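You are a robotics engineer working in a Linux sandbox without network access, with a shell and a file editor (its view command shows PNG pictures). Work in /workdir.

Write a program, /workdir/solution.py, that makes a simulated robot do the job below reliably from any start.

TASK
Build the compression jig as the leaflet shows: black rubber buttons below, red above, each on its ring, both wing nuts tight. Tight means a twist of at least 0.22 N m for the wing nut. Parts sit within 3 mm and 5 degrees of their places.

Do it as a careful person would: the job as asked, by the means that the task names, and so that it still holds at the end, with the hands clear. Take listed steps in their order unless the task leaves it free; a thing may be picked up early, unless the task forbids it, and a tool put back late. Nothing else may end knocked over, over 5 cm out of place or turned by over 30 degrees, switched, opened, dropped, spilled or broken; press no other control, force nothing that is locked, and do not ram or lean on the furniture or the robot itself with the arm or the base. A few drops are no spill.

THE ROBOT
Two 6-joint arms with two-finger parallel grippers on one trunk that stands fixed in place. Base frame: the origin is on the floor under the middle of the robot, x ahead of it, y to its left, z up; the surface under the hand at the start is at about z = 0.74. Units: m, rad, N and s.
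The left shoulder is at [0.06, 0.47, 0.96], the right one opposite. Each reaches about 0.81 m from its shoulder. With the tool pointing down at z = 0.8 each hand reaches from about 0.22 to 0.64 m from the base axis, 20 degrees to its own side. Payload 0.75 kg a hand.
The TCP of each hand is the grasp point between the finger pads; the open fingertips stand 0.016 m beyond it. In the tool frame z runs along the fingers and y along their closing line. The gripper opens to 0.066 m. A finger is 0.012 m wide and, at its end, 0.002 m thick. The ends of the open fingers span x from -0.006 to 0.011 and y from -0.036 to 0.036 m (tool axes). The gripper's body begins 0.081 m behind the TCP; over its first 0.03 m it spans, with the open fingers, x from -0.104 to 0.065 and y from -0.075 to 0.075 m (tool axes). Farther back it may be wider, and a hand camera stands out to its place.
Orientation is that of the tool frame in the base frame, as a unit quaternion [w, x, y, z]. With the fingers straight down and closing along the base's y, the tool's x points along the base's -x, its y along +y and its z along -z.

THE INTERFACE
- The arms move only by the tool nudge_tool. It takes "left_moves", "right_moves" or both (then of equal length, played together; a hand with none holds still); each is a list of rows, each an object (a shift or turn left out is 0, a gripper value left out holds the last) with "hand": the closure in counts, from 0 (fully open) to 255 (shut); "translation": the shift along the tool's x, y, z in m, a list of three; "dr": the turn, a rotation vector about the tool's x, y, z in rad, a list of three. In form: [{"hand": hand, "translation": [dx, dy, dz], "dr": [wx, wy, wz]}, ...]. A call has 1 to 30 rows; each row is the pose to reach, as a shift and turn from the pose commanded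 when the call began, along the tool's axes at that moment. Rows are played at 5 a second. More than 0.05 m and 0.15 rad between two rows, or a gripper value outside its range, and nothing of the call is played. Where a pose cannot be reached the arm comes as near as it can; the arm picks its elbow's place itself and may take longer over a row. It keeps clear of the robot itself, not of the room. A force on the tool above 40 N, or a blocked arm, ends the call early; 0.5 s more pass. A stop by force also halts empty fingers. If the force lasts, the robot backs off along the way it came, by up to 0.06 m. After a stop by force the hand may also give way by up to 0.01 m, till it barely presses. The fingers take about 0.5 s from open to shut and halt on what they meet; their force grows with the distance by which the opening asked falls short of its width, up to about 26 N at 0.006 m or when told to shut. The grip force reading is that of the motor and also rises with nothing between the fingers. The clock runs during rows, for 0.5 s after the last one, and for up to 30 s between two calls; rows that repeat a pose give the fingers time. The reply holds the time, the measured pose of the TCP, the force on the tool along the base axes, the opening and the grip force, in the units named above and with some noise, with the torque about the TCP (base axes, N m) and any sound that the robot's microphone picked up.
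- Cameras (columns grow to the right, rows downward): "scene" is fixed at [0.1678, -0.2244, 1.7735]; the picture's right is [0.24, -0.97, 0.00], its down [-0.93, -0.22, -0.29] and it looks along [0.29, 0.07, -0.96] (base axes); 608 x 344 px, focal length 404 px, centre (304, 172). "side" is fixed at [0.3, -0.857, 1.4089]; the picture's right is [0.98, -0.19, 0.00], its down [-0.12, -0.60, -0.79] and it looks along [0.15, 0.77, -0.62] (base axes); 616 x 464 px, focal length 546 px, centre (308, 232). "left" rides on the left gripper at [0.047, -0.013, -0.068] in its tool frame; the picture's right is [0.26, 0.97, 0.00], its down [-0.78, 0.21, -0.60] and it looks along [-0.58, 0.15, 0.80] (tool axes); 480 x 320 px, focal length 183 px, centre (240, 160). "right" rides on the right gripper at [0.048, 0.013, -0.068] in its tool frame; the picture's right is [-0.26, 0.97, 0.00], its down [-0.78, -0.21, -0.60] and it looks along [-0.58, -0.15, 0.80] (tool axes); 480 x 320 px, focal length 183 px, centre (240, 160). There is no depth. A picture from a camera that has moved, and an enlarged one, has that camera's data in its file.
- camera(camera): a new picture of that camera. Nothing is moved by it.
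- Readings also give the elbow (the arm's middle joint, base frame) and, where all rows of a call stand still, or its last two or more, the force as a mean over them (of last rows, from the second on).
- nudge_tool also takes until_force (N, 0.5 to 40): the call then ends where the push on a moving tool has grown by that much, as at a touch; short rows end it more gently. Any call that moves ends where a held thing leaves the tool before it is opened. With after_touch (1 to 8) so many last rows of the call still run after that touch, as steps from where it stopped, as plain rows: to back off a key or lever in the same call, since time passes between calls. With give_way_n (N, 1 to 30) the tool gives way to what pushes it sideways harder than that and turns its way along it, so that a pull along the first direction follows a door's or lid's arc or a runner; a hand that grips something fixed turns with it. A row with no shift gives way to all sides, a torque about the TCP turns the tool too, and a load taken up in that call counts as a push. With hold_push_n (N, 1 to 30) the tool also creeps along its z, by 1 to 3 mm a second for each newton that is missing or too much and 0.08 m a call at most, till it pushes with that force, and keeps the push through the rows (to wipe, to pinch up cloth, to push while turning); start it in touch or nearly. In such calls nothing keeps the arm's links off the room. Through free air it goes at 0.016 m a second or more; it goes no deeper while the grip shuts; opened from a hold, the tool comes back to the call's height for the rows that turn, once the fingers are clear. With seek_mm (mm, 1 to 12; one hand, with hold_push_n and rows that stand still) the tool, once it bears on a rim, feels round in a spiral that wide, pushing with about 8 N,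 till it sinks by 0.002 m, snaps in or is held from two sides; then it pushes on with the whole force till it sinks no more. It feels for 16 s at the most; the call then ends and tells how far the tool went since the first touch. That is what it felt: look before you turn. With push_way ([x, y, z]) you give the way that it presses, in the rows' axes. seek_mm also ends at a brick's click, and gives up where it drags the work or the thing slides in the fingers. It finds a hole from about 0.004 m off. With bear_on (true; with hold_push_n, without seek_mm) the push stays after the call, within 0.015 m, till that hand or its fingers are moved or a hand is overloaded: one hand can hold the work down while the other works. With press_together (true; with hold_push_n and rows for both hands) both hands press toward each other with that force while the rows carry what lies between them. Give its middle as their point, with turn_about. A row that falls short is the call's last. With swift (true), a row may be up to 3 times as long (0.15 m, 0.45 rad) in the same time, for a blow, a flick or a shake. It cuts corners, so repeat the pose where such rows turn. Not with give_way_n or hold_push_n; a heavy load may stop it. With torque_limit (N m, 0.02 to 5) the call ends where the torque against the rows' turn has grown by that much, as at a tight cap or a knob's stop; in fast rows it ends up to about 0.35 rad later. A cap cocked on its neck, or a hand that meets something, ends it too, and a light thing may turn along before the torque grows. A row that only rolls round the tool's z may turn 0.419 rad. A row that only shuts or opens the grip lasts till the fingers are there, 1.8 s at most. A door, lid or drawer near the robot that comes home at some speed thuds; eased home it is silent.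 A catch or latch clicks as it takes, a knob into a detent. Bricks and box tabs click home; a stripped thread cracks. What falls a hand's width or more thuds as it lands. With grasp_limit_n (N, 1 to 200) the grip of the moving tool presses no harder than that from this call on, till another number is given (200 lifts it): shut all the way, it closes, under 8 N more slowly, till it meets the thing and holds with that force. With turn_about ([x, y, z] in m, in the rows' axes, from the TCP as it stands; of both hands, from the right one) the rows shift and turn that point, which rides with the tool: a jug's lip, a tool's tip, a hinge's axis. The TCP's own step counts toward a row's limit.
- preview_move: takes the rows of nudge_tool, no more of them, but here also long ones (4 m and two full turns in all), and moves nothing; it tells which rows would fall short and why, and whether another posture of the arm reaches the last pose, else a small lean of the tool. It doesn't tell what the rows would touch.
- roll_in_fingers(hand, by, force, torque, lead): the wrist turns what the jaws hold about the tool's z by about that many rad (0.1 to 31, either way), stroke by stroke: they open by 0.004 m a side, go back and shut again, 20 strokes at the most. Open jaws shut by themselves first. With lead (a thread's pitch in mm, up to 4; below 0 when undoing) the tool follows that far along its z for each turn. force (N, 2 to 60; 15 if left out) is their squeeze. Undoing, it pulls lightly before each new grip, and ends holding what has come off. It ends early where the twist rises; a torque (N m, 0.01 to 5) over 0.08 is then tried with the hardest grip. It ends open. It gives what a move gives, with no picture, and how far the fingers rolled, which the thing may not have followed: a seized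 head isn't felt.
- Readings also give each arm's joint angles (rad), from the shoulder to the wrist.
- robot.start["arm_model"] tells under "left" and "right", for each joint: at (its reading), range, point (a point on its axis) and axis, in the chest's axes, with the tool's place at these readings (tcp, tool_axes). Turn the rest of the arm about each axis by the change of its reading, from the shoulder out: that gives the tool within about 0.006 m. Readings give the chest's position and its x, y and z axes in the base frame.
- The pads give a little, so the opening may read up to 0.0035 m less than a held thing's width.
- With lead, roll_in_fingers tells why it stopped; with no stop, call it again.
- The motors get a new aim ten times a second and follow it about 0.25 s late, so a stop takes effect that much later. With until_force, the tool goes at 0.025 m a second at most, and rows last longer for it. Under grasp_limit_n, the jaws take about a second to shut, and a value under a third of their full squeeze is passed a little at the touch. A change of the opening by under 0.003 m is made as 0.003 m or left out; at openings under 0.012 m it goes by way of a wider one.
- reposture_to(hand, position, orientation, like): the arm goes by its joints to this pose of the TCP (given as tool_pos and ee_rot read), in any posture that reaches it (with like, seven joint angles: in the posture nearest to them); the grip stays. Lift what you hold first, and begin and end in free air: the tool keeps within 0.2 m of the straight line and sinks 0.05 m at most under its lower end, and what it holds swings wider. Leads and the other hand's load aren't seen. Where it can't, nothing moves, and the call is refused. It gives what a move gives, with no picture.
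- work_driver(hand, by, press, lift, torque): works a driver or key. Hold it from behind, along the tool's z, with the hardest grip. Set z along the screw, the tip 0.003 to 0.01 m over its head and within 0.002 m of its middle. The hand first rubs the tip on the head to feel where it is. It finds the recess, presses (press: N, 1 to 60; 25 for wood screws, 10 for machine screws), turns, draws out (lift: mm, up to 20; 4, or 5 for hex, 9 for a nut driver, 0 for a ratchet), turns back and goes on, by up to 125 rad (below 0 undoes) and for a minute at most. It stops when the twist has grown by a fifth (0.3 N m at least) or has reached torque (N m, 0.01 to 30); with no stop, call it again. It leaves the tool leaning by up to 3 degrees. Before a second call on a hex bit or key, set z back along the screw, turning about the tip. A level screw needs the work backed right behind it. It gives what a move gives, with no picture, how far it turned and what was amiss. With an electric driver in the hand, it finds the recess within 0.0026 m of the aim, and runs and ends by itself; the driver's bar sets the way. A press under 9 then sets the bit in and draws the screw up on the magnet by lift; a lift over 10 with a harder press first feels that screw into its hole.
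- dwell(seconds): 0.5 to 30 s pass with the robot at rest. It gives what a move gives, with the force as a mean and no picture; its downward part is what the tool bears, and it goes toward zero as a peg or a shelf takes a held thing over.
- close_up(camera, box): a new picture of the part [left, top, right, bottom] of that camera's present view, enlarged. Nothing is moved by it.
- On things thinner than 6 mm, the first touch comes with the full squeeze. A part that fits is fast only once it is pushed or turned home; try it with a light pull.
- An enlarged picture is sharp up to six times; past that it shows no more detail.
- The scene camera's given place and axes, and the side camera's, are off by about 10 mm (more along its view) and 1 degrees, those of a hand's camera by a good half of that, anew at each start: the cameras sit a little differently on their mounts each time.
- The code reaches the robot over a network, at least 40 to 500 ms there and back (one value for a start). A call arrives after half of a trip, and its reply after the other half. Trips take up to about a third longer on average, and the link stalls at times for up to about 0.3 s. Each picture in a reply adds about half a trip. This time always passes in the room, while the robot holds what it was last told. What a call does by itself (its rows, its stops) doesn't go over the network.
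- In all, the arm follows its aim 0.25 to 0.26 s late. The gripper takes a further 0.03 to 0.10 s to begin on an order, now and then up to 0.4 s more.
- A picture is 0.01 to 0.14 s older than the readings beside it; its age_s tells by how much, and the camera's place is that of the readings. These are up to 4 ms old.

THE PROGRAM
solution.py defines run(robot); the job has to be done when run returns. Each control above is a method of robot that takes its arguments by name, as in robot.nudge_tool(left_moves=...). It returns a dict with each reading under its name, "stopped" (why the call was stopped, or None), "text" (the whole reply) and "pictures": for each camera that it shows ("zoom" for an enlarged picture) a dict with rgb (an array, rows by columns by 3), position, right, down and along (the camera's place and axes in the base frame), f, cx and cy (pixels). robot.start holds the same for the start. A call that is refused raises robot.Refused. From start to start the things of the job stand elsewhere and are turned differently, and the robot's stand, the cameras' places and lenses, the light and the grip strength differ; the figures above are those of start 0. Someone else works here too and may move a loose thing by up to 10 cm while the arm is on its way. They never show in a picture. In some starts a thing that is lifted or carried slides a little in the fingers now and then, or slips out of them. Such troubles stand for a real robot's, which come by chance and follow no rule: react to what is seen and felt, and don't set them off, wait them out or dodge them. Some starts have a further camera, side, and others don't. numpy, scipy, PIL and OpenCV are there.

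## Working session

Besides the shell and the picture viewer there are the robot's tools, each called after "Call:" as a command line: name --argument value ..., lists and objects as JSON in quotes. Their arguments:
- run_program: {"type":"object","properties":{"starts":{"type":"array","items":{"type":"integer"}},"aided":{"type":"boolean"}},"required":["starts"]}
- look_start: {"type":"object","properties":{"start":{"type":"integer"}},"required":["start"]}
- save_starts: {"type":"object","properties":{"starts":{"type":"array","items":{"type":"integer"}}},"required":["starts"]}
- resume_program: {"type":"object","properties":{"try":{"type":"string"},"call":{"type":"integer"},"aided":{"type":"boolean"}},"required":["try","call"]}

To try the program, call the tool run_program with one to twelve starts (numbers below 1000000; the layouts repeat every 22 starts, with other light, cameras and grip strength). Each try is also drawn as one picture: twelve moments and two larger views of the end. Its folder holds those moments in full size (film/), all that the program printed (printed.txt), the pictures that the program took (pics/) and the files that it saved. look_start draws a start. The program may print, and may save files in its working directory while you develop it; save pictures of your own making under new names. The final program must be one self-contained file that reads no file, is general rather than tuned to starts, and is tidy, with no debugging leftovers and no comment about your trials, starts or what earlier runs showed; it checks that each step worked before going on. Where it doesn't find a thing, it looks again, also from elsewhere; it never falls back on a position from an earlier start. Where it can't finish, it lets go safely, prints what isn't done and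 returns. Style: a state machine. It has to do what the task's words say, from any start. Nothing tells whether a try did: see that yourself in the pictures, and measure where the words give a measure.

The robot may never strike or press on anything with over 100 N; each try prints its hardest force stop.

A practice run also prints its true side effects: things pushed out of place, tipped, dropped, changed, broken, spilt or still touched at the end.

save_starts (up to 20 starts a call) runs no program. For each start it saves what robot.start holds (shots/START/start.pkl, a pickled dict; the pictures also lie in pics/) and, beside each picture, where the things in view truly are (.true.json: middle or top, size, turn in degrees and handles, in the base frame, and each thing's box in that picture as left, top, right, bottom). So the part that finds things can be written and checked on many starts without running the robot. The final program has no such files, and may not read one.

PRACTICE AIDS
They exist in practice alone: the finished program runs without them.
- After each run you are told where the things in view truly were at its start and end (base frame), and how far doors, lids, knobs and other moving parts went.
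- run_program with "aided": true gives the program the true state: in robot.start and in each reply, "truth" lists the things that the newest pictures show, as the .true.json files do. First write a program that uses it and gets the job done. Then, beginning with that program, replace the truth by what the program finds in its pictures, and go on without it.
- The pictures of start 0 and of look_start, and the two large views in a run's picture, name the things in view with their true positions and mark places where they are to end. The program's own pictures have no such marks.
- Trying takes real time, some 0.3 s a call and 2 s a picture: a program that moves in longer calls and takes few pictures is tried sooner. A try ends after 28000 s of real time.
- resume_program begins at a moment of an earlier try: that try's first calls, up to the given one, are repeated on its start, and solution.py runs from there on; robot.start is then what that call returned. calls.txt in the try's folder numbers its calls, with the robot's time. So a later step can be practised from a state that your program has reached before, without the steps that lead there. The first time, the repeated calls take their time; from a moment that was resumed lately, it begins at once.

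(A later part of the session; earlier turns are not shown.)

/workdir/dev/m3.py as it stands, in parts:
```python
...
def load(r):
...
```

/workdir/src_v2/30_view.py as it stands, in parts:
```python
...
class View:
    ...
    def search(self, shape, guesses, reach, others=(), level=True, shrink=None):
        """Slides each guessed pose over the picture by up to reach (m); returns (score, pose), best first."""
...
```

```bash
cd /workdir; cat > dev/sheet.py <<'E'
import sys,glob,os,json,cv2,numpy as np
run,a,b,step,cols,sc=sys.argv[1],int(sys.argv[2]),int(sys.argv[3]),int(sys.argv[4]),int(sys.argv[5]),float(sys.argv[6])
calls=[l.split() for l in open(f'/workdir/runs/{run}/calls.txt')]
shots=[(int(c[0]),float(c[1])) for c in calls if c[3] in('camera','close_up')]
ims=[]
for n in range(a,b+1):
    f=glob.glob(f'/workdir/runs/{run}/pics/{n:03d}_*.png')
    if not f: continue
    j=json.load(open(f[0][:-3]+'json'))
    if j['position'][2]>1.4 and len(sys.argv)<8: continue
    im=cv2.resize(cv2.imread(f[0]),(int(480*sc),int(320*sc)),interpolation=cv2.INTER_AREA)
    cv2.putText(im,'%d #%d %.0fs'%(n,*shots[n-1]),(3,12),0,.42,(255,0,255),1); ims.append(im)
ims=ims[::step]
while len(ims)%cols: ims.append(np.zeros_like(ims[0]))
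cv2.imwrite('/workdir/pics/m.png',np.vstack([np.hstack(ims[k:k+cols]) for k in range(0,len(ims),cols)]))
E
grep -c "camera\|close_up" runs/050_start324/calls.txt; python dev/sheet.py 050_start324 225 372 2 9 0.42
```

```text
368Traceback (most recent call last):
  File "/workdir/dev/sheet.py", line 12, in <module>
    cv2.putText(im,'%d #%d %.0fs'%(n,*shots[n-1]),(3,12),0,.42,(255,0,255),1); ims.append(im)
                                      ~~~~~^^^^^
IndexError: list index out of range
```

View /workdir/pics/m.png

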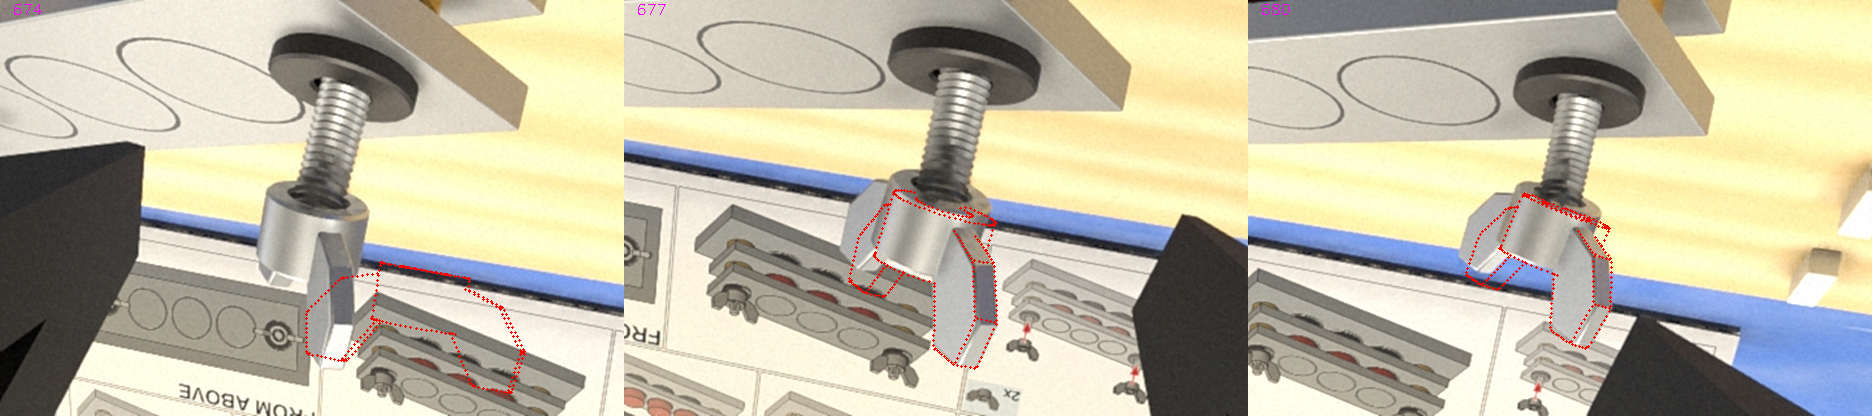

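```bash
cd /workdir; ls runs/050_start324/pics | grep png | sort -n | awk -F_ '{print $1}' | uniq | tr '\n' ' ' | cut -c1-300; echo; ls runs/050_start324/pics | grep png | sort -n | tail -2; python - <<'E'
s=open('/workdir/dev/sheet.py').read()
s=s.replace("ims=[]\n","ims=[]\nnums=sorted({int(os.path.basename(f).split('_')[0]) for f in glob.glob(f'/workdir/runs/{run}/pics/*.png')})\n").replace("shots[n-1]","shots[nums.index(n)-1]")
open('/workdir/dev/sheet.py','w').write(s)
E
python dev/sheet.py 050_start324 250 420 2 9 0.42
```

```text
000 001 002 009 010 011 012 013 014 015 019 021 023 024 027 030 033 036 039 046 048 050 051 054 057 060 062 065 067 077 080 089 092 093 096 098 105 106 110 124 126 127 131 134 140 141 146 154 156 157 161 167 174 178 179 182 189 191 193 196 202 207 208 209 211 219 221 227 236 238 239 243 251 256 257 

1242_zoom.png
1244_zoom.png
```

View /workdir/pics/m.png

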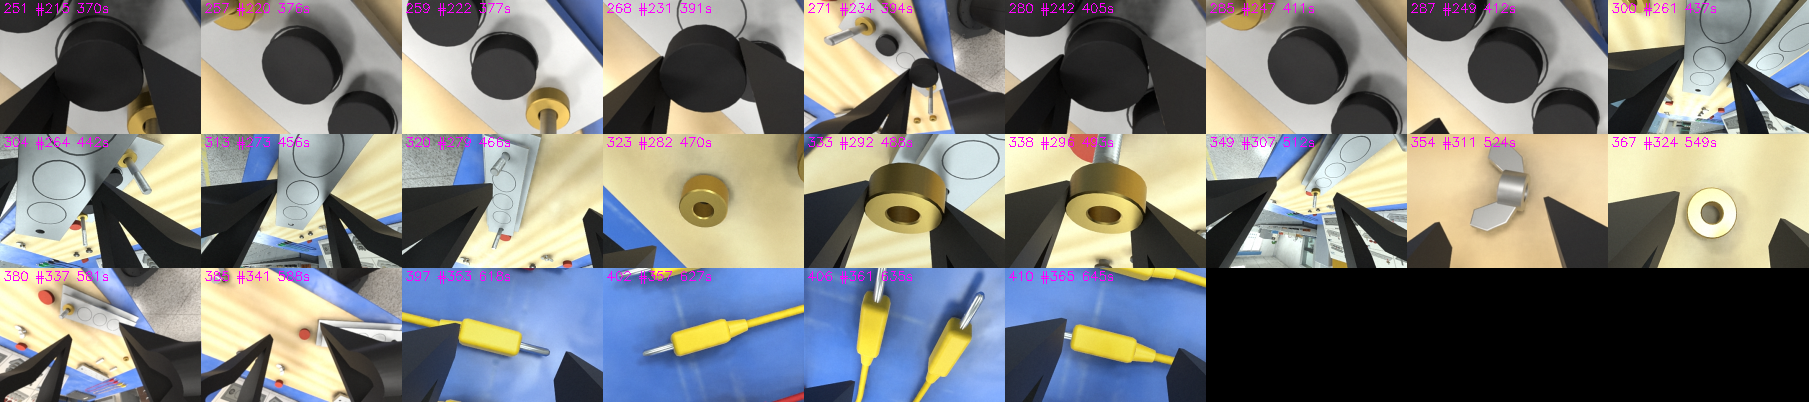

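```bash
cd /workdir; python dev/sheet.py 050_start324 411 860 2 10 0.40; cp pics/m.png pics/m1.png; python dev/sheet.py 050_start324 861 1244 1 10 0.40
```

```text
(no output)
```

View /workdir/pics/m1.png

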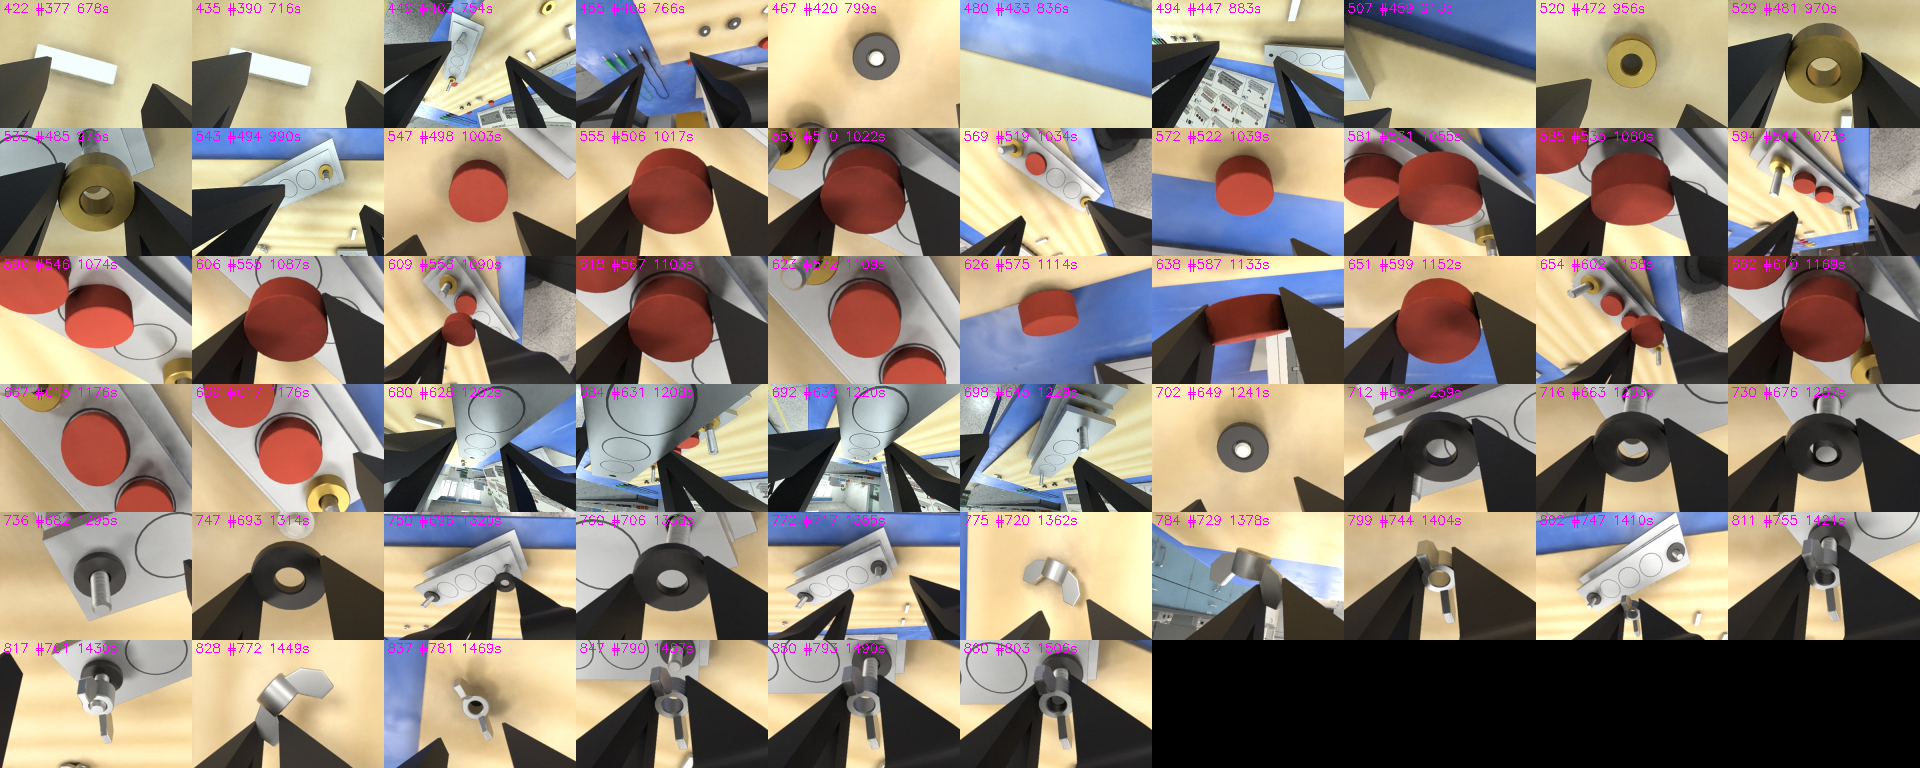

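View /workdir/pics/m.png

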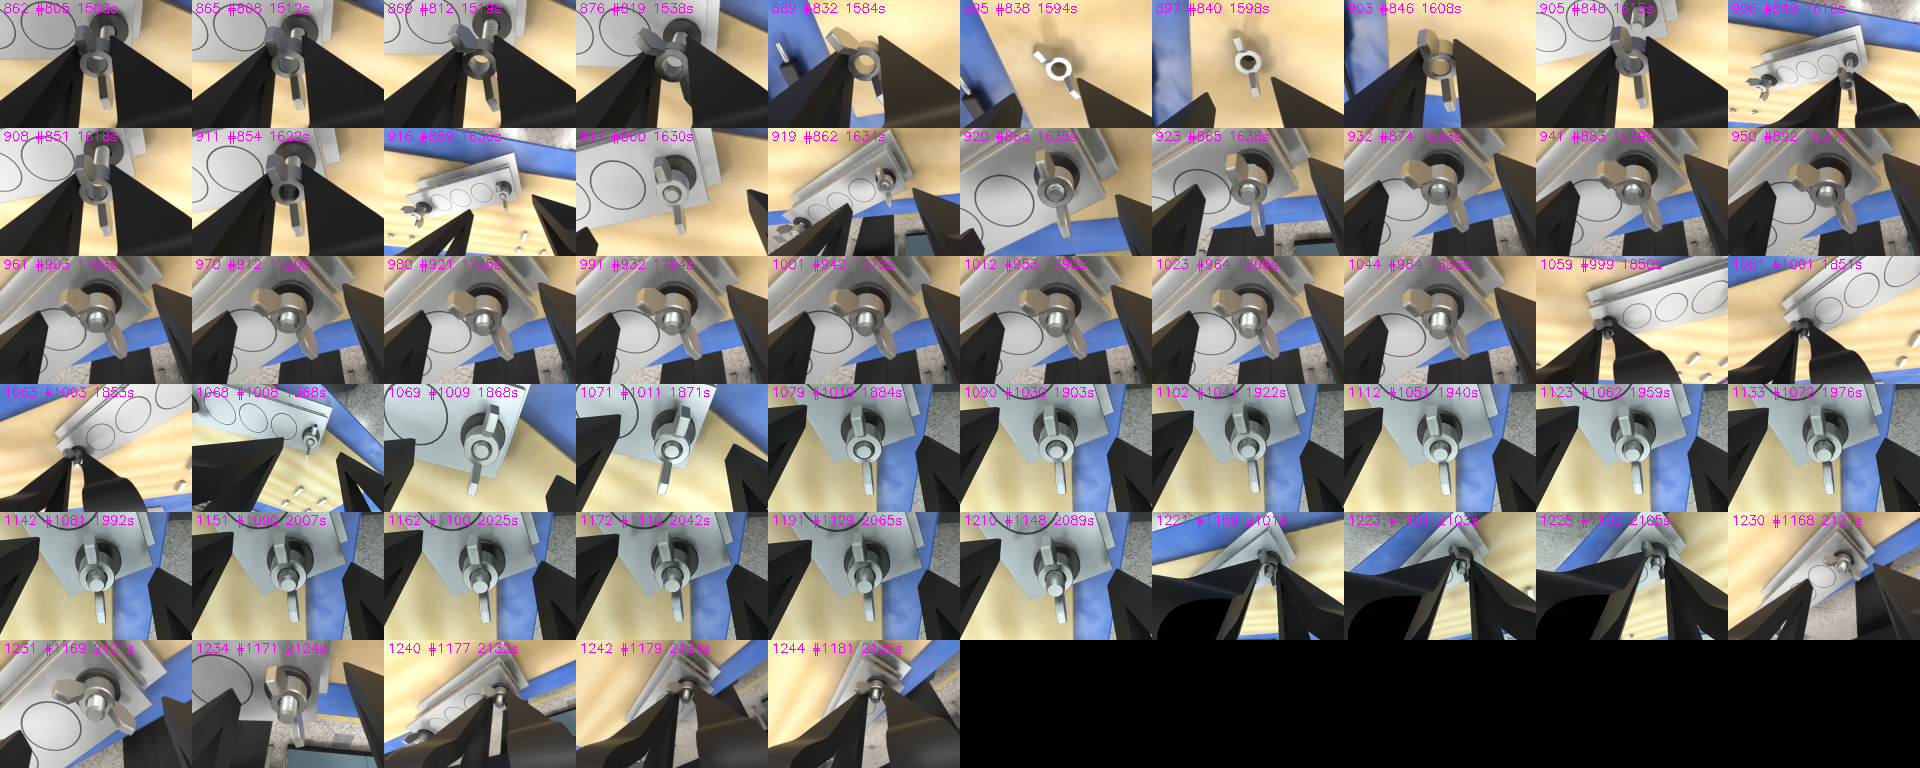

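```bash
cd /workdir; for r in runs/048_* runs/049_*; do python - $r <<'E'
import sys,re
L=open(sys.argv[1]+'/trace.txt').read().split('\n')
idx=[i for i,l in enumerate(L) if l.endswith(' SCREW')]+[len(L)]
print(sys.argv[1][-3:], [l.split('PEEK')[1] for l in L if 'PEEK' in l])
for a,b in zip(idx,idx[1:]):
    seg=L[a:b]; nuts=[i for i,l in enumerate(seg) if ' nut nut ' in l]
    if not nuts: continue
    feet=[(re.search(r'foot (\S+)',seg[i]).group(1),re.search(r' h(\d\S+)',seg[i]).group(1)) for i in nuts[-3:] if 'foot' in seg[i]]
    tz=[(int(re.search(r'roll (\S+)',l).group(1)),float(re.search(r'Tz (\S+)',l).group(1))) for l in seg[nuts[-1]:] if ' roll ' in l]
    print('   ',seg[0].split()[0],feet,'sum',sum(t[0] for t in tz),[t[1] for t in tz])
E
done
```

```text
220 [' 0 b+0[-1.0,0.0] b+1[0.0,0.7] b-1[-0.0,0.3] r+0[0.0,1.0] r+1[0.0,0.7] r-1[-1.0,0.3]']
    1216 [('46.4', '47.18'), ('46.9', '46.59'), ('46.0', '45.96')] sum 119 [0.21, 0.13, 0.1, 0.09, 0.17, 0.18, 0.13]
    1492 [('47.1', '46.95'), ('46.8', '46.32'), ('45.9', '45.72')] sum 150 [0.14, 0.13, 0.23, 0.22, 0.35, 0.35, 0.35, 0.26, 0.36, 0.27, 0.44, 0.27, 0.39, 0.64, 0.76]
    1766 [('45.4', '45.60'), ('45.5', '45.60')] sum 42 [0.1, 0.59, 0.64]
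223 [' 0 b+0[0.5,0.9] b+1[-0.2,-0.5] b-1[0.2,0.5] r+0[-1.4,-0.3] r+1[1.2,-0.2] r-1[0.2,0.5]']
    970 [('46.4', '46.60'), ('46.5', '45.92'), ('45.3', '45.64')] sum 26 [0.13, 0.15]
    1192 [('47.4', '47.33'), ('46.8', '46.70'), ('46.0', '46.01')] sum 216 [0.15, 0.15, 0.18, 0.11, 0.12, 0.18, 0.17, 0.34, 0.37, 0.49, 0.58, 0.56, 0.55, 0.69]
    1416 [('45.2', '45.56'), ('45.5', '45.56')] sum 120 [0.13, 0.37, 0.38, 0.34, 0.56, 0.63, 0.53, 0.72]
226 [' 0 b+0[0.0,0.0] b+1[-0.2,0.1] b-1[1.2,1.6] r+0[0.5,0.9] r+1[-0.2,0.1] r-1[0.3,2.1]']
    1066 [('47.1', '46.90'), ('46.4', '46.31'), ('45.8', '45.71')] sum 54 [0.18, 0.16, 0.2]
    1284 [('47.3', '46.72'), ('46.9', '46.10'), ('46.2', '45.48')] sum 234 [0.11, 0.17, 0.11, 0.15, 0.14, 0.21, 0.26, 0.3, 0.35, 0.44, 0.44, 0.55, 0.36, 0.29, 0.54]
    1519 [('45.0', '45.57'), ('45.4', '45.57')] sum 60 [0.07, 0.29, 0.82, 1.02]
227 [' 0 b+0[-0.8,-0.6] b+1[-0.2,-0.6] b-1[-0.6,-0.0] r+0[-0.2,-1.4] r+1[-0.8,0.3] r-1[0.2,0.6]']
    1086 [('47.2', '47.41'), ('47.0', '46.82'), ('46.8', '46.23')] sum 197 [0.15, 0.13, 0.14, 0.13, 0.16, 0.12, 0.13, 0.14, 0.25, 0.16, 0.19]
    1304 [('47.0', '47.07'), ('46.6', '46.44'), ('45.4', '45.81')] sum 198 [0.13, 0.16, 0.21, 0.25, 0.24, 0.3, 0.28, 0.26, 0.2, 0.65, 0.42, 0.43, 0.81]
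    1530 [('45.1', '45.63'), ('45.3', '45.63')] sum 66 [0.05, 0.37, 0.68, 0.56, 0.7]
229 [' 0 b+0[0.0,0.0] b+1[0.1,-0.1] b-1[-0.1,0.1] r+0[1.4,0.0] r+1[1.5,-0.1] r-1[1.3,0.1]']
    1085 [('47.1', '47.27'), ('46.2', '46.51'), ('46.9', '45.82')] sum 77 [0.14, 0.13, 0.11, 0.16, 0.13]
    1311 [('47.0', '46.82'), ('46.1', '46.20'), ('45.8', '45.58')] sum 210 [0.15, 0.11, 0.15, 0.14, 0.17, 0.24, 0.24, 0.33, 0.41, 0.28, 0.62, 0.49, 0.58]
    1601 [('46.6', '45.64'), ('46.9', '45.64')] sum 114 [0.11, 0.41, 0.51, 0.47, 0.47, 0.67, 0.65]
232 [' 0 b+0[0.1,-1.0] b+1[0.3,-1.2] b-1[0.8,0.3] r+0[0.1,-1.0] r+1[-0.7,-1.3] r-1[-0.1,-0.8]']
    1477 [('47.3', '47.13'), ('46.8', '46.52'), ('46.1', '45.92')] sum 125 [0.15, 0.13, 0.13, 0.13, 0.21, 0.22, 0.18]
    1741 [('47.7', '47.51'), ('47.1', '46.94'), ('46.3', '46.33')] sum 240 [0.16, 0.13, 0.17, 0.16, 0.18, 0.13, 0.19, 0.27, 0.3, 0.4, 0.54, 0.41, 0.65, 0.88]
    1995 [('45.0', '45.55'), ('45.5', '45.55')] sum 60 [0.18, 0.46, 0.62, 0.74]
233 [' 0 b+0[0.0,0.0] b+1[0.7,-1.3] b-1[0.6,-0.5] r+0[1.1,-0.8] r+1[0.5,-0.3] r-1[0.5,0.5]']
    1137 [('47.3', '47.12'), ('47.2', '46.66'), ('46.4', '46.08')] sum 159 [0.12, 0.14, 0.14, 0.23, 0.13, 0.18, 0.16, 0.12, 0.09]
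    1322 [('47.3', '47.13'), ('46.7', '46.43'), ('45.7', '45.82')] sum 264 [0.16, 0.17, 0.15, 0.12, 0.21, 0.17, 0.17, 0.18, 0.22, 0.29, 0.42, 0.36, 0.43, 0.62, 0.48, 0.64]
    1541 [('45.4', '45.55'), ('46.0', '45.55')] sum 87 [0.18, 0.29, 0.46, 0.36, 0.69, 0.63]
234 [' 0 b+0[-0.8,0.6] b+1[-1.3,-0.5] b-1[-0.1,0.2] r+0[-0.8,0.6] r+1[-0.5,-1.0] r-1[-2.0,-0.9]']
    1371 [('47.0', '46.94'), ('46.5', '46.31'), ('46.0', '45.79')] sum 71 [0.08, 0.1, 0.15, 0.14]
    1610 [('47.3', '47.07'), ('46.8', '46.53'), ('46.0', '45.91')] sum 150 [0.12, 0.09, 0.17, 0.15, 0.19, 0.34, 0.39, 0.57, 0.6]
    1873 [('45.2', '45.57'), ('45.3', '45.57')] sum 78 [0.06, 0.3, 0.5, 0.92, 0.87]
235 [' 0 b+0[-0.8,0.7] b+1[-0.5,-0.4] b-1[-0.1,-0.4] r+0[-0.8,0.7] r+1[-1.3,0.3] r-1[-1.1,3.1]']
    1439 [('46.9', '47.06'), ('46.3', '46.43'), ('45.8', '45.81')] sum 72 [0.18, 0.08, 0.16, 0.17]
    1689 [('47.4', '47.27'), ('46.8', '46.64'), ('46.2', '46.10')] sum 168 [0.2, 0.11, 0.2, 0.26, 0.3, 0.18, 0.53, 0.41, 0.66, 0.79]
    1951 [('45.0', '45.63'), ('46.0', '45.63')] sum 60 [0.04, 0.31, 0.52, 0.64]
236 []
237 [' 0 b+0[-0.3,0.9] b+1[0.1,-0.3] b-1[0.3,-0.7] r+0[0.0,0.0] r+1[0.1,-0.3] r-1[-0.1,0.3]']
    1051 [('47.4', '47.24'), ('47.2', '46.62'), ('46.1', '46.04')] sum 167 [0.21, 0.15, 0.21, 0.15, 0.2, 0.21, 0.16, 0.18, 0.2, 0.15]
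    1247 [('47.0', '46.80'), ('46.4', '46.38'), ('45.9', '45.77')] sum 168 [0.14, 0.17, 0.14, 0.12, 0.22, 0.31, 0.31, 0.3, 0.33, 0.33, 0.38, 0.43, 0.41, 0.45, 0.29, 0.48]
    1498 [('45.5', '45.62'), ('45.2', '45.62')] sum 60 [0.04, 0.27, 0.63, 0.7]
241 [' 0 b+0[0.0,-0.0] b+1[-0.8,1.0] b-1[-0.3,0.9] r+0[-0.8,0.5] r+1[0.1,0.4] r-1[-0.9,0.1]']
    1160 [('47.5', '47.45'), ('46.9', '46.83'), ('46.2', '46.21')] sum 191 [0.12, 0.08, 0.15, 0.18, 0.14, 0.17, 0.2, 0.18, 0.14, 0.18, 0.14]
    1386 [('47.4', '47.00'), ('46.7', '46.37'), ('46.0', '45.87')] sum 114 [0.06, 0.27, 0.26, 0.4, 0.51, 0.65, 0.73]
    1630 [('45.8', '45.64'), ('45.4', '45.64')] sum 60 [0.08, 0.31, 0.82, 0.85]
236 [' 0 b+0[-0.0,1.0] b+1[-0.0,0.6] b-1[-0.0,0.4] r+0[-0.0,1.0] r+1[-0.0,0.6] r-1[0.0,-0.6]']
    1365 [('47.2', '47.05'), ('47.0', '46.50'), ('46.2', '45.87')] sum 118 [0.16, 0.09, 0.15, 0.15, 0.22, 0.21, 0.22]
    1610 [('46.4', '46.38'), ('45.6', '45.76'), ('53.9', '44.77')] sum 78 [0.14, 0.54, 0.51, 0.77, 0.86]
    1904 [('45.5', '45.65'), ('45.9', '45.65')] sum 60 [0.07, 0.45, 0.63, 1.07]
```

```bash
cd /workdir; sed -n '960,1008p' runs/050_start324/calls.txt | awk '{printf "%s:%s:%s ", $1,$2,substr($4,1,1)}'; echo; sed -n '1105,1184p' runs/050_start324/calls.txt | awk '{printf "%s:%s:%s ", $1,$2,substr($4,1,1)}'; echo; cat dev/lab.py; ls -t dev | head -20
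```

```text
960:1803.6:n 961:1804.7:n 962:1806.0:n 963:1808.8:n 964:1808.9:c 965:1811.6:n 966:1813.1:n 967:1814.6:n 968:1817.1:n 969:1818.1:n 970:1819.0:n 971:1819.9:n 972:1820.8:n 973:1821.7:n 974:1822.6:n 975:1823.5:n 976:1824.5:n 977:1825.4:n 978:1826.3:n 979:1827.2:n 980:1828.1:n 981:1829.0:n 982:1830.3:n 983:1833.0:n 984:1833.2:c 985:1835.8:n 986:1837.3:n 987:1839.8:n 988:1840.8:n 989:1841.7:n 990:1842.6:n 991:1843.5:n 992:1844.4:n 993:1845.3:n 994:1846.2:n 995:1847.1:n 996:1848.0:n 997:1849.0:n 998:1849.9:n 999:1850.1:c 1000:1851.2:n 1001:1851.3:c 1002:1852.4:n 1003:1852.6:c 1004:1854.1:n 1005:1856.2:n 1006:1861.7:n 1007:1868.0:n 1008:1868.2:c 
1105:2033.7:n 1106:2036.4:n 1107:2037.5:n 1108:2038.8:n 1109:2041.5:n 1110:2041.7:c 1111:2044.6:n 1112:2046.1:n 1113:2048.8:n 1114:2049.8:n 1115:2050.7:n 1116:2051.7:n 1117:2052.6:n 1118:2053.5:n 1119:2054.4:n 1120:2055.5:n 1121:2056.3:n 1122:2057.2:n 1123:2058.2:n 1124:2059.1:n 1125:2060.2:n 1126:2061.2:n 1127:2062.5:n 1128:2065.2:n 1129:2065.4:c 1130:2068.1:n 1131:2069.6:n 1132:2072.1:n 1133:2073.0:n 1134:2073.9:n 1135:2074.8:n 1136:2075.7:n 1137:2076.6:n 1138:2077.5:n 1139:2078.9:n 1140:2079.8:n 1141:2080.8:n 1142:2081.7:n 1143:2082.6:n 1144:2083.5:n 1145:2084.4:n 1146:2085.7:n 1147:2088.4:n 1148:2088.6:c 1149:2091.2:n 1150:2093.8:n 1151:2094.7:n 1152:2095.6:n 1153:2096.5:n 1154:2097.4:n 1155:2098.5:n 1156:2099.4:n 1157:2100.3:n 1158:2101.2:n 1159:2101.4:c 1160:2102.8:n 1161:2103.0:c 1162:2104.7:n 1163:2104.9:c 1164:2106.5:n 1165:2108.6:n 1166:2114.9:n 1167:2120.4:n 1168:2120.6:c 1169:2121.0:c 1170:2124.2:n 1171:2124.4:c 1172:2126.4:n 1173:2128.9:n 1174:2129.8:n 1175:2130.9:n 1176:2132.3:n 1177:2132.5:c 1178:2134.1:n 1179:2134.3:c 1180:2135.3:n 1181:2135.5:c 1182:2136.9:n 1183:2139.0:n 1184:2144.4:n 


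def lab_setup(robot):
    import base64, zlib
    tap = Tap(robot)
    b = restore(zlib.decompress(base64.b64decode(OPTS['snap'])))
    for o in [b, b.bench] + b.arms: o.robot = tap
    G['builder'] = b
    r = tap.dwell(seconds=0.5)
    for a in b.arms:
        a.wide['rgb'] = np.zeros((320, 480, 3), np.uint8); a.take(r); a.aim = a.read.copy(); a.aim_known = False; a.opening = a.width
    t = tap.camera(camera='scene')['truth']
    B = [x for x in t if x['name'].startswith('compression jig base')][0]
    b.bench.base.pose = pose(B['centre'][:2] + [BASE_TOP], spin(2, B['yaw'] * DEG)); LAST['base'] = b.bench.base.pose
    b.bench.loose, b.bench.built = [], list(b.bench.seats)
    for s in b.bench.built:
        if s.kind == 'nut':
            n = [x for x in t if x['name'].startswith('wing') and norm(np.array(x['centre'][:2]) - carry(b.bench.base.pose, s.place)[:2]) < .02]
            if n: s.pose = pose(s.place, spin(2, (n[0]['yaw'] - B['yaw']) * DEG))
    b.threads = {s: Thread(s, shifted(s.pose, UP * OPTS.get('up', 0) * MM)) for s in b.bench.built if s.kind == 'nut'}
    b.parked = {a for a in b.arms if a.tool[2, 3] > .92}
    return b


def true_offsets(truth):
    B = [x for x in truth if x['name'].startswith('compression jig base')]
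    if not B: return {}
    base = pose(B[0]['centre'][:2] + [BASE_TOP], spin(2, B[0]['yaw'] * DEG)); out = {'yaw': (B[0]['yaw'], 0)}
    for x in truth:
        if 'button' in x['name']:
            p = carry(inv(base), np.array(x['centre'])) * 1e3
            out['%s%+d' % (x['name'][0], round(p[0] / 36))] = (p[0] - 36 * round(p[0] / 36), p[1])
    return out


def peek(b, tag, want='b+1'):
    arm = b.arms[1]; P = peepholes(arm, b.bench.base.pose, b.bench.relief()); out = {}
    if arm.tool[2, 3] < .85: arm.grip(CLEAR_OF_WINGS); b.rise(arm, 40 * MM, pace=0.014)
    for k in (0, 1, 2, 3, 5, 8):
        b.travel(arm, shifted(P[k], UP * 4 * MM), FULL_OPENING)
        for cam in ('right', 'scene'): out.update(true_offsets(b.robot.camera(camera=cam)['truth']))
        if want in out: break
    print('%4.0f' % G['t'], tag, k, ' '.join('%s[%.1f,%.1f]' % (k, *v) for k, v in sorted(out.items())), flush=True)
    b.rise(arm, 70 * MM, pace=0.02)


def grab(b, end, at=-PI / 2):
    seat = [s for s in b.bench.built if s.kind == 'nut' and s.place[0] * end > 0][0]
    hub, base, arm = GRIPS['nut'][0], b.bench.base.pose, b.arms[1]
    def hold(nut):
        tools = hub.candidates(nut[None], np.zeros(1))[0]
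        return tools[abs(arm.chain.sign * arm.chain.inverse(tools)[:, 5] - at).argmin()]
    b.travel(arm, shifted(hold(base @ seat.pose), UP * 32 * MM), CLEAR_OF_WINGS)
    base = b.sight_stack(arm, base, seat); nut = b.sight_nut(arm, base, seat)
    arm.move(hold(nut), pace=0.008); nut = b.sight_nut(arm, base, seat)
    arm.settle(hold(nut), within=0.8 * MM, height=1.2 * MM, tries=3); arm.shut(hub.force)
    arm.nudge(shifted(arm.tool, -UP * 0.8 * MM), FINGERTIP, SHORT_REACH, free=False)
    return arm, seat, base


def release(b, arm):
    arm.play([arm.aim_for(arm.read)] * 3, CLEAR_OF_WINGS); b.rise(arm, 35 * MM, pace=0.014)


def run(robot):
    try: experiment(lab_setup(robot))
    except Exception: print(traceback.format_exc()[-900:])
sheet.py
judge050.py
trace.py
t_seatnut3.py
t_seatnut2.py
t_seatnut.py
brief.py
endpeek.py
replay.py
lab.py
nuth.py
nuts.py
lab.sh
watch.py
peep.py
btn3.py
btn2.py
btn.py
mock.py
t_loose.py
```

```bash
cd /workdir; for s in 235 226 234; do echo $s; grep "seated black\|seated red" runs/048_start$s/trace.txt | awk '{k=$4; a[k]=b[k]; b[k]=c[k]; c[k]=$0} END{for(k in c) print a[k]"\n"b[k]"\n"c[k]}' | cut -c1-110; done; cat dev/btn3.py | head -40; cat dev/watch.py | head -30; ls runs | sed 's/_start.*//' | uniq -c | tail -22
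```

```text
235
 941 #562    seated red trust0.92 off[ 1.  -0.1  0.1] err[ 6.2  0.3 -1.9] tilt2/0
 941 #563    seated red trust0.93 off[ 0.4  1.  -0. ] err[ 5.9 -0.1 -1.8] tilt1/0
 941 #564    seated red trust0.94 off[ 0.4 -0.3  0.1] err[ 6.1  0.1 -1.6] tilt3/0
 517 #300    seated black trust0.91 off[ 0.2  0.5 -0. ] err[ 4.9 -0.5 -1.5] tilt1/0
 517 #301    seated black trust0.87 off[ 0.8 -0.3 -0. ] err[ 4.8 -0.1 -1.3] tilt1/0
 517 #302    seated black trust0.91 off[ 0.1  0.4 -0. ] err[ 5.4 -0.8 -1.1] tilt1/0
226
 723 #459    seated red trust0.93 off[ 0.1 -0.2 -0. ] err[-3.1 -1.5 -0.9] tilt1/0
 723 #460    seated red trust0.93 off[0.  0.5 0. ] err[-3.3 -2.7 -0.8] tilt0/0
 723 #461    seated red trust0.92 off[-0.6 -1.1 -0. ] err[-3.4 -1.8 -0.9] tilt0/0
 356 #215    seated black trust0.87 off[ 0.1  0.  -0. ] err[-3.3 -2.3 -0.1] tilt0/0
 356 #216    seated black trust0.91 off[-0.2  0.3  0.1] err[-2.9 -2.1 -0.1] tilt0/0
 356 #217    seated black trust0.89 off[-0.2 -1.2 -0.1] err[-3.2 -1.7 -0.4] tilt1/0
234
 961 #569    seated red trust0.89 off[0.4 0.7 0. ] err[ 0.9 -1.2 -0.2] tilt0/0
 961 #570    seated red trust0.89 off[ 0.6 -0.6  0.4] err[ 1.5 -1.2  0.1] tilt0/0
 961 #571    seated red trust0.87 off[0.9 0.5 0.1] err[ 2.2 -0.5 -0.2] tilt2/0
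 614 #371    seated black trust0.90 off[ 1.2 -0.2 -0. ] err[ 1.5 -1.8  0.5] tilt0/0
 614 #372    seated black trust0.92 off[-0.1 -0.8 -0.1] err[ 1.7 -0.7  0.4] tilt0/0
 614 #373    seated black trust0.91 off[ 0.6 -1.2 -0.1] err[ 2.2 -0.8  0.4] tilt1/0
import re,glob,numpy as np,sys
rows=[]
for f in sorted(glob.glob('runs/'+sys.argv[1]+'/trace.txt')):
    L=open(f).read().split('\n'); held=None; n=0; lean=None
    for i,l in enumerate(L):
        if l.endswith(' SEAT'): n=0; held=None; lean=re.search(r'lean(-?\d+)',L[i+1]).group(1)
        m=re.search(r'held (red|black) .*H\[([^\]]*)\] pitch(-?\d+).*inbase\[([^\]]*)\]',l)
        if m: held=np.array(m.group(4).split(),float); n+=1; kind=m.group(1); H=m.group(2)
        if l.endswith('INSPECT') and held is not None:
            offs=[]
            for k in L[i+1:i+9]:
                if 'CHOOSE' in k: break
                m=re.search(r'seated \w+ trust\S+ off\[([^\]]*)\]',k)
                if m: offs.append(np.array(m.group(1).split(),float))
            if offs:
                h=held.copy(); h[0]-=36*round(h[0]/36); h[2]-=20.5*(kind=='red')
                rows.append((f[5:-10],kind,round(held[0]/36),n,int(lean),h,offs[-1]))
            held=None
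A=np.array([r[5] for r in rows]);B=np.array([r[6] for r in rows])
print(len(rows),'held rms',np.sqrt((A**2).mean(0)).round(2),'seated rms',np.sqrt((B**2).mean(0)).round(2),'diff rms',np.sqrt(((B-A)**2).mean(0)).round(2), 'corr',[np.corrcoef(A[:,k],B[:,k])[0,1].round(2) for k in (0,1)])
for r in rows:
    if np.linalg.norm(r[6][:2])>1.15: print(*r)
print(np.bincount([r[3] for r in rows]))


def run(robot):
    t = [x for x in robot.camera(camera='scene')['truth']]
    B = [x for x in t if x['name'].startswith('compression jig base')][0]
    base = pose(B['centre'][:2] + [BASE_TOP], spin(2, B['yaw'] * DEG))
    arm = Arm(robot, 'right')
    board = Thing('board', pose([0.395, -0.19, BOARD_TOP]))
    relief = Relief([board, Thing('beam', pose()), Thing('base', base), Thing('leaflet', pose([0.6, -0.235, TABLE]))] + [Thing(s.kind, base @ s.pose) for s in leaflet_seats()])
    robot.nudge_tool(right_moves=[dict(translation=[0, 0, -0.03]), dict(translation=[0, 0, -0.06], hand=0)])
    arm.take(robot.dwell(seconds=0.5)); arm.aim = arm.read.copy()
    P = peepholes(arm, base, relief); print(len(P))
    cloud = np.vstack([finger_points(FULL_OPENING), body_points('right')])
    arm.travel(shifted(P[0], UP * 8 * MM), relief, cloud, 40 * MM, opening=FULL_OPENING, pace=0.035, turn=0.22)
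    for k in range(7):
        out = {}
        for cam in ('right', 'scene', 'side'):
            try:
                r = robot.camera(camera=cam)
            except robot.Refused:
                continue
            for x in r['truth']:
                if 'button' in x['name']:
                    p = carry(inv(base), np.array(x['centre'])) * 1e3
                    out['%s%+.0f' % (x['name'][0], p[0] / 36)] = (p[0] - 36 * round(p[0] / 36), p[1])
        view = arm.look(carry(base, UP * 16 * MM), 0.07)
        cv2.imwrite('u%d.png' % k, view.rgb[..., ::-1])
        print(k, arm.reply.get('time'), ' '.join('%s[%.1f,%.1f]' % (k, *v) for k, v in sorted(out.items())))
        arm.take(robot.dwell(seconds=25))
      1 029
     12 030
      8 031
     12 032
      1 033
      1 034
      1 035
      1 036
      1 037
      1 038
      1 039
      1 040
      1 041
      1 042
      1 043
      1 044
      1 045
      1 046
      1 047
     12 048
      1 049
     12 050
```

```bash
cd /workdir && cmp solution.py clean_v2.py && echo same && wc -l solution.py src/*.py && ls runs | tail -15 && cat dev/judge050.py | head -80
```

```text
same
  2465 solution.py
   104 src/10_geometry.py
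   319 src/20_arm.py
   295 src/30_view.py
    93 src/40_parts.py
   354 src/50_survey.py
   446 src/60_plan.py
   253 src/70_sight.py
   601 src/80_build.py
  4930 total
048_start237
048_start241
049_start236
050_start309
050_start310
050_start312
050_start313
050_start316
050_start318
050_start319
050_start323
050_start324
050_start326
050_start327
050_start328
import numpy as np
# base x,y,yaw ; black ; red ; plates(x,y) ; spacers+washers+nuts (mm)
D={309:((407,-62,-57),[(407,-62),(426,-93),(387,-32)],[(407,-62),(387,-31),(426,-92)],[(407,-61),(408,-62)],[(444,-120),(369,-3),(368,-3),(444,-121),(369,-3),(444,-121),(369,-3)]),
310:((401,-77,134),[(425,-103),(376,-53),(400,-76)],[(401,-78),(375,-51),(427,-103)],[(402,-77),(401,-77)],[(351,-28),(449,-128),(352,-27),(449,-127),(351,-28),(450,-127),(450,-127)]),
312:((363,-72,149),[(333,-54),(362,-72),(393,-91)],[(332,-54),(394,-91),(363,-73)],[(364,-73),(363,-73)],[(303,-36),(424,-108),(423,-108),(304,-37),(424,-108),(303,-37),(303,-36)]),
313:((369,-67,-19),[(336,-55),(403,-79),(369,-66)],[(369,-67),(401,-80),(335,-55)],[(369,-66),(369,-67)],[(435,-91),(435,-90),(303,-43),(304,-44),(434,-91),(303,-43),(303,-43)]),
316:((385,-80,80),[(379,-116),(391,-44),(386,-80)],[(378,-114),(385,-80),(391,-44)],[(385,-79),(385,-79)],[(374,-148),(397,-10),(397,-10),(373,-149),(397,-10),(373,-148),(374,-149)]),
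318:((378,-61,-12),[(378,-60),(343,-53),(413,-68)],[(413,-69),(344,-54),(379,-60)],[(379,-60),(379,-61)],[(447,-75),(446,-75),(310,-46),(310,-46),(310,-46),(446,-75),(310,-46)]),
319:((399,-59,149),[(399,-60),(367,-41),(431,-78)],[(430,-78),(368,-40),(399,-60)],[(399,-60),(399,-59)],[(459,-95),(339,-24),(459,-96),(338,-24),(339,-24),(460,-95),(339,-24)]),
323:((376,-73,147),[(405,-92),(346,-53),(375,-73)],[(376,-73),(345,-52),(406,-91)],[(376,-72),(375,-72)],[(435,-111),(317,-35),(317,-34),(434,-110),(317,-34),(435,-111),(317,-35)]),
324:((357,-48,-84),[(350,-13),(354,-49)],[(361,-84),(360,-46),(357,-8)],[(358,-48),(357,-48)],[(365,-118),(350,21),(365,-118),(351,21),(350,22),(364,-117),(350,21),(365,-118)]),
326:((378,-81,-77),[(379,-82),(386,-116),(370,-46)],[(378,-81),(387,-117),(370,-46)],[(379,-80),(378,-81)],[(394,-150),(363,-13),(393,-149),(362,-13),(363,-13),(394,-150),(394,-149)]),
327:((382,-50,-22),[(415,-63),(348,-37),(382,-50)],[(382,-49),(348,-36),(415,-62)],[(382,-50),(382,-49)],[(447,-76),(447,-76),(317,-24),(317,-25),(317,-24),(447,-76),(447,-76)]),
328:((414,-42,-64),[(413,-43),(399,-10),(429,-74)],[(414,-43),(429,-75),(399,-11)],[(415,-42),(414,-42)],[(444,-106),(383,21),(383,20),(444,-106),(384,21),(444,-105),(383,21)])}
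for s,(b,bl,rd,pl,st) in D.items():
    a=np.radians(b[2]); u=np.array([np.cos(a),np.sin(a)])
    off=lambda P,xs:[round(float(min(np.linalg.norm(np.array(p)-b[:2]-x*u) for x in xs)),1) for p in P]
    print(s,'black',off(bl,(-36,0,36)),'red',off(rd,(-36,0,36)),'plates',max(off(pl,(0,))),'on studs',max(off(st,(-70,70))))
```

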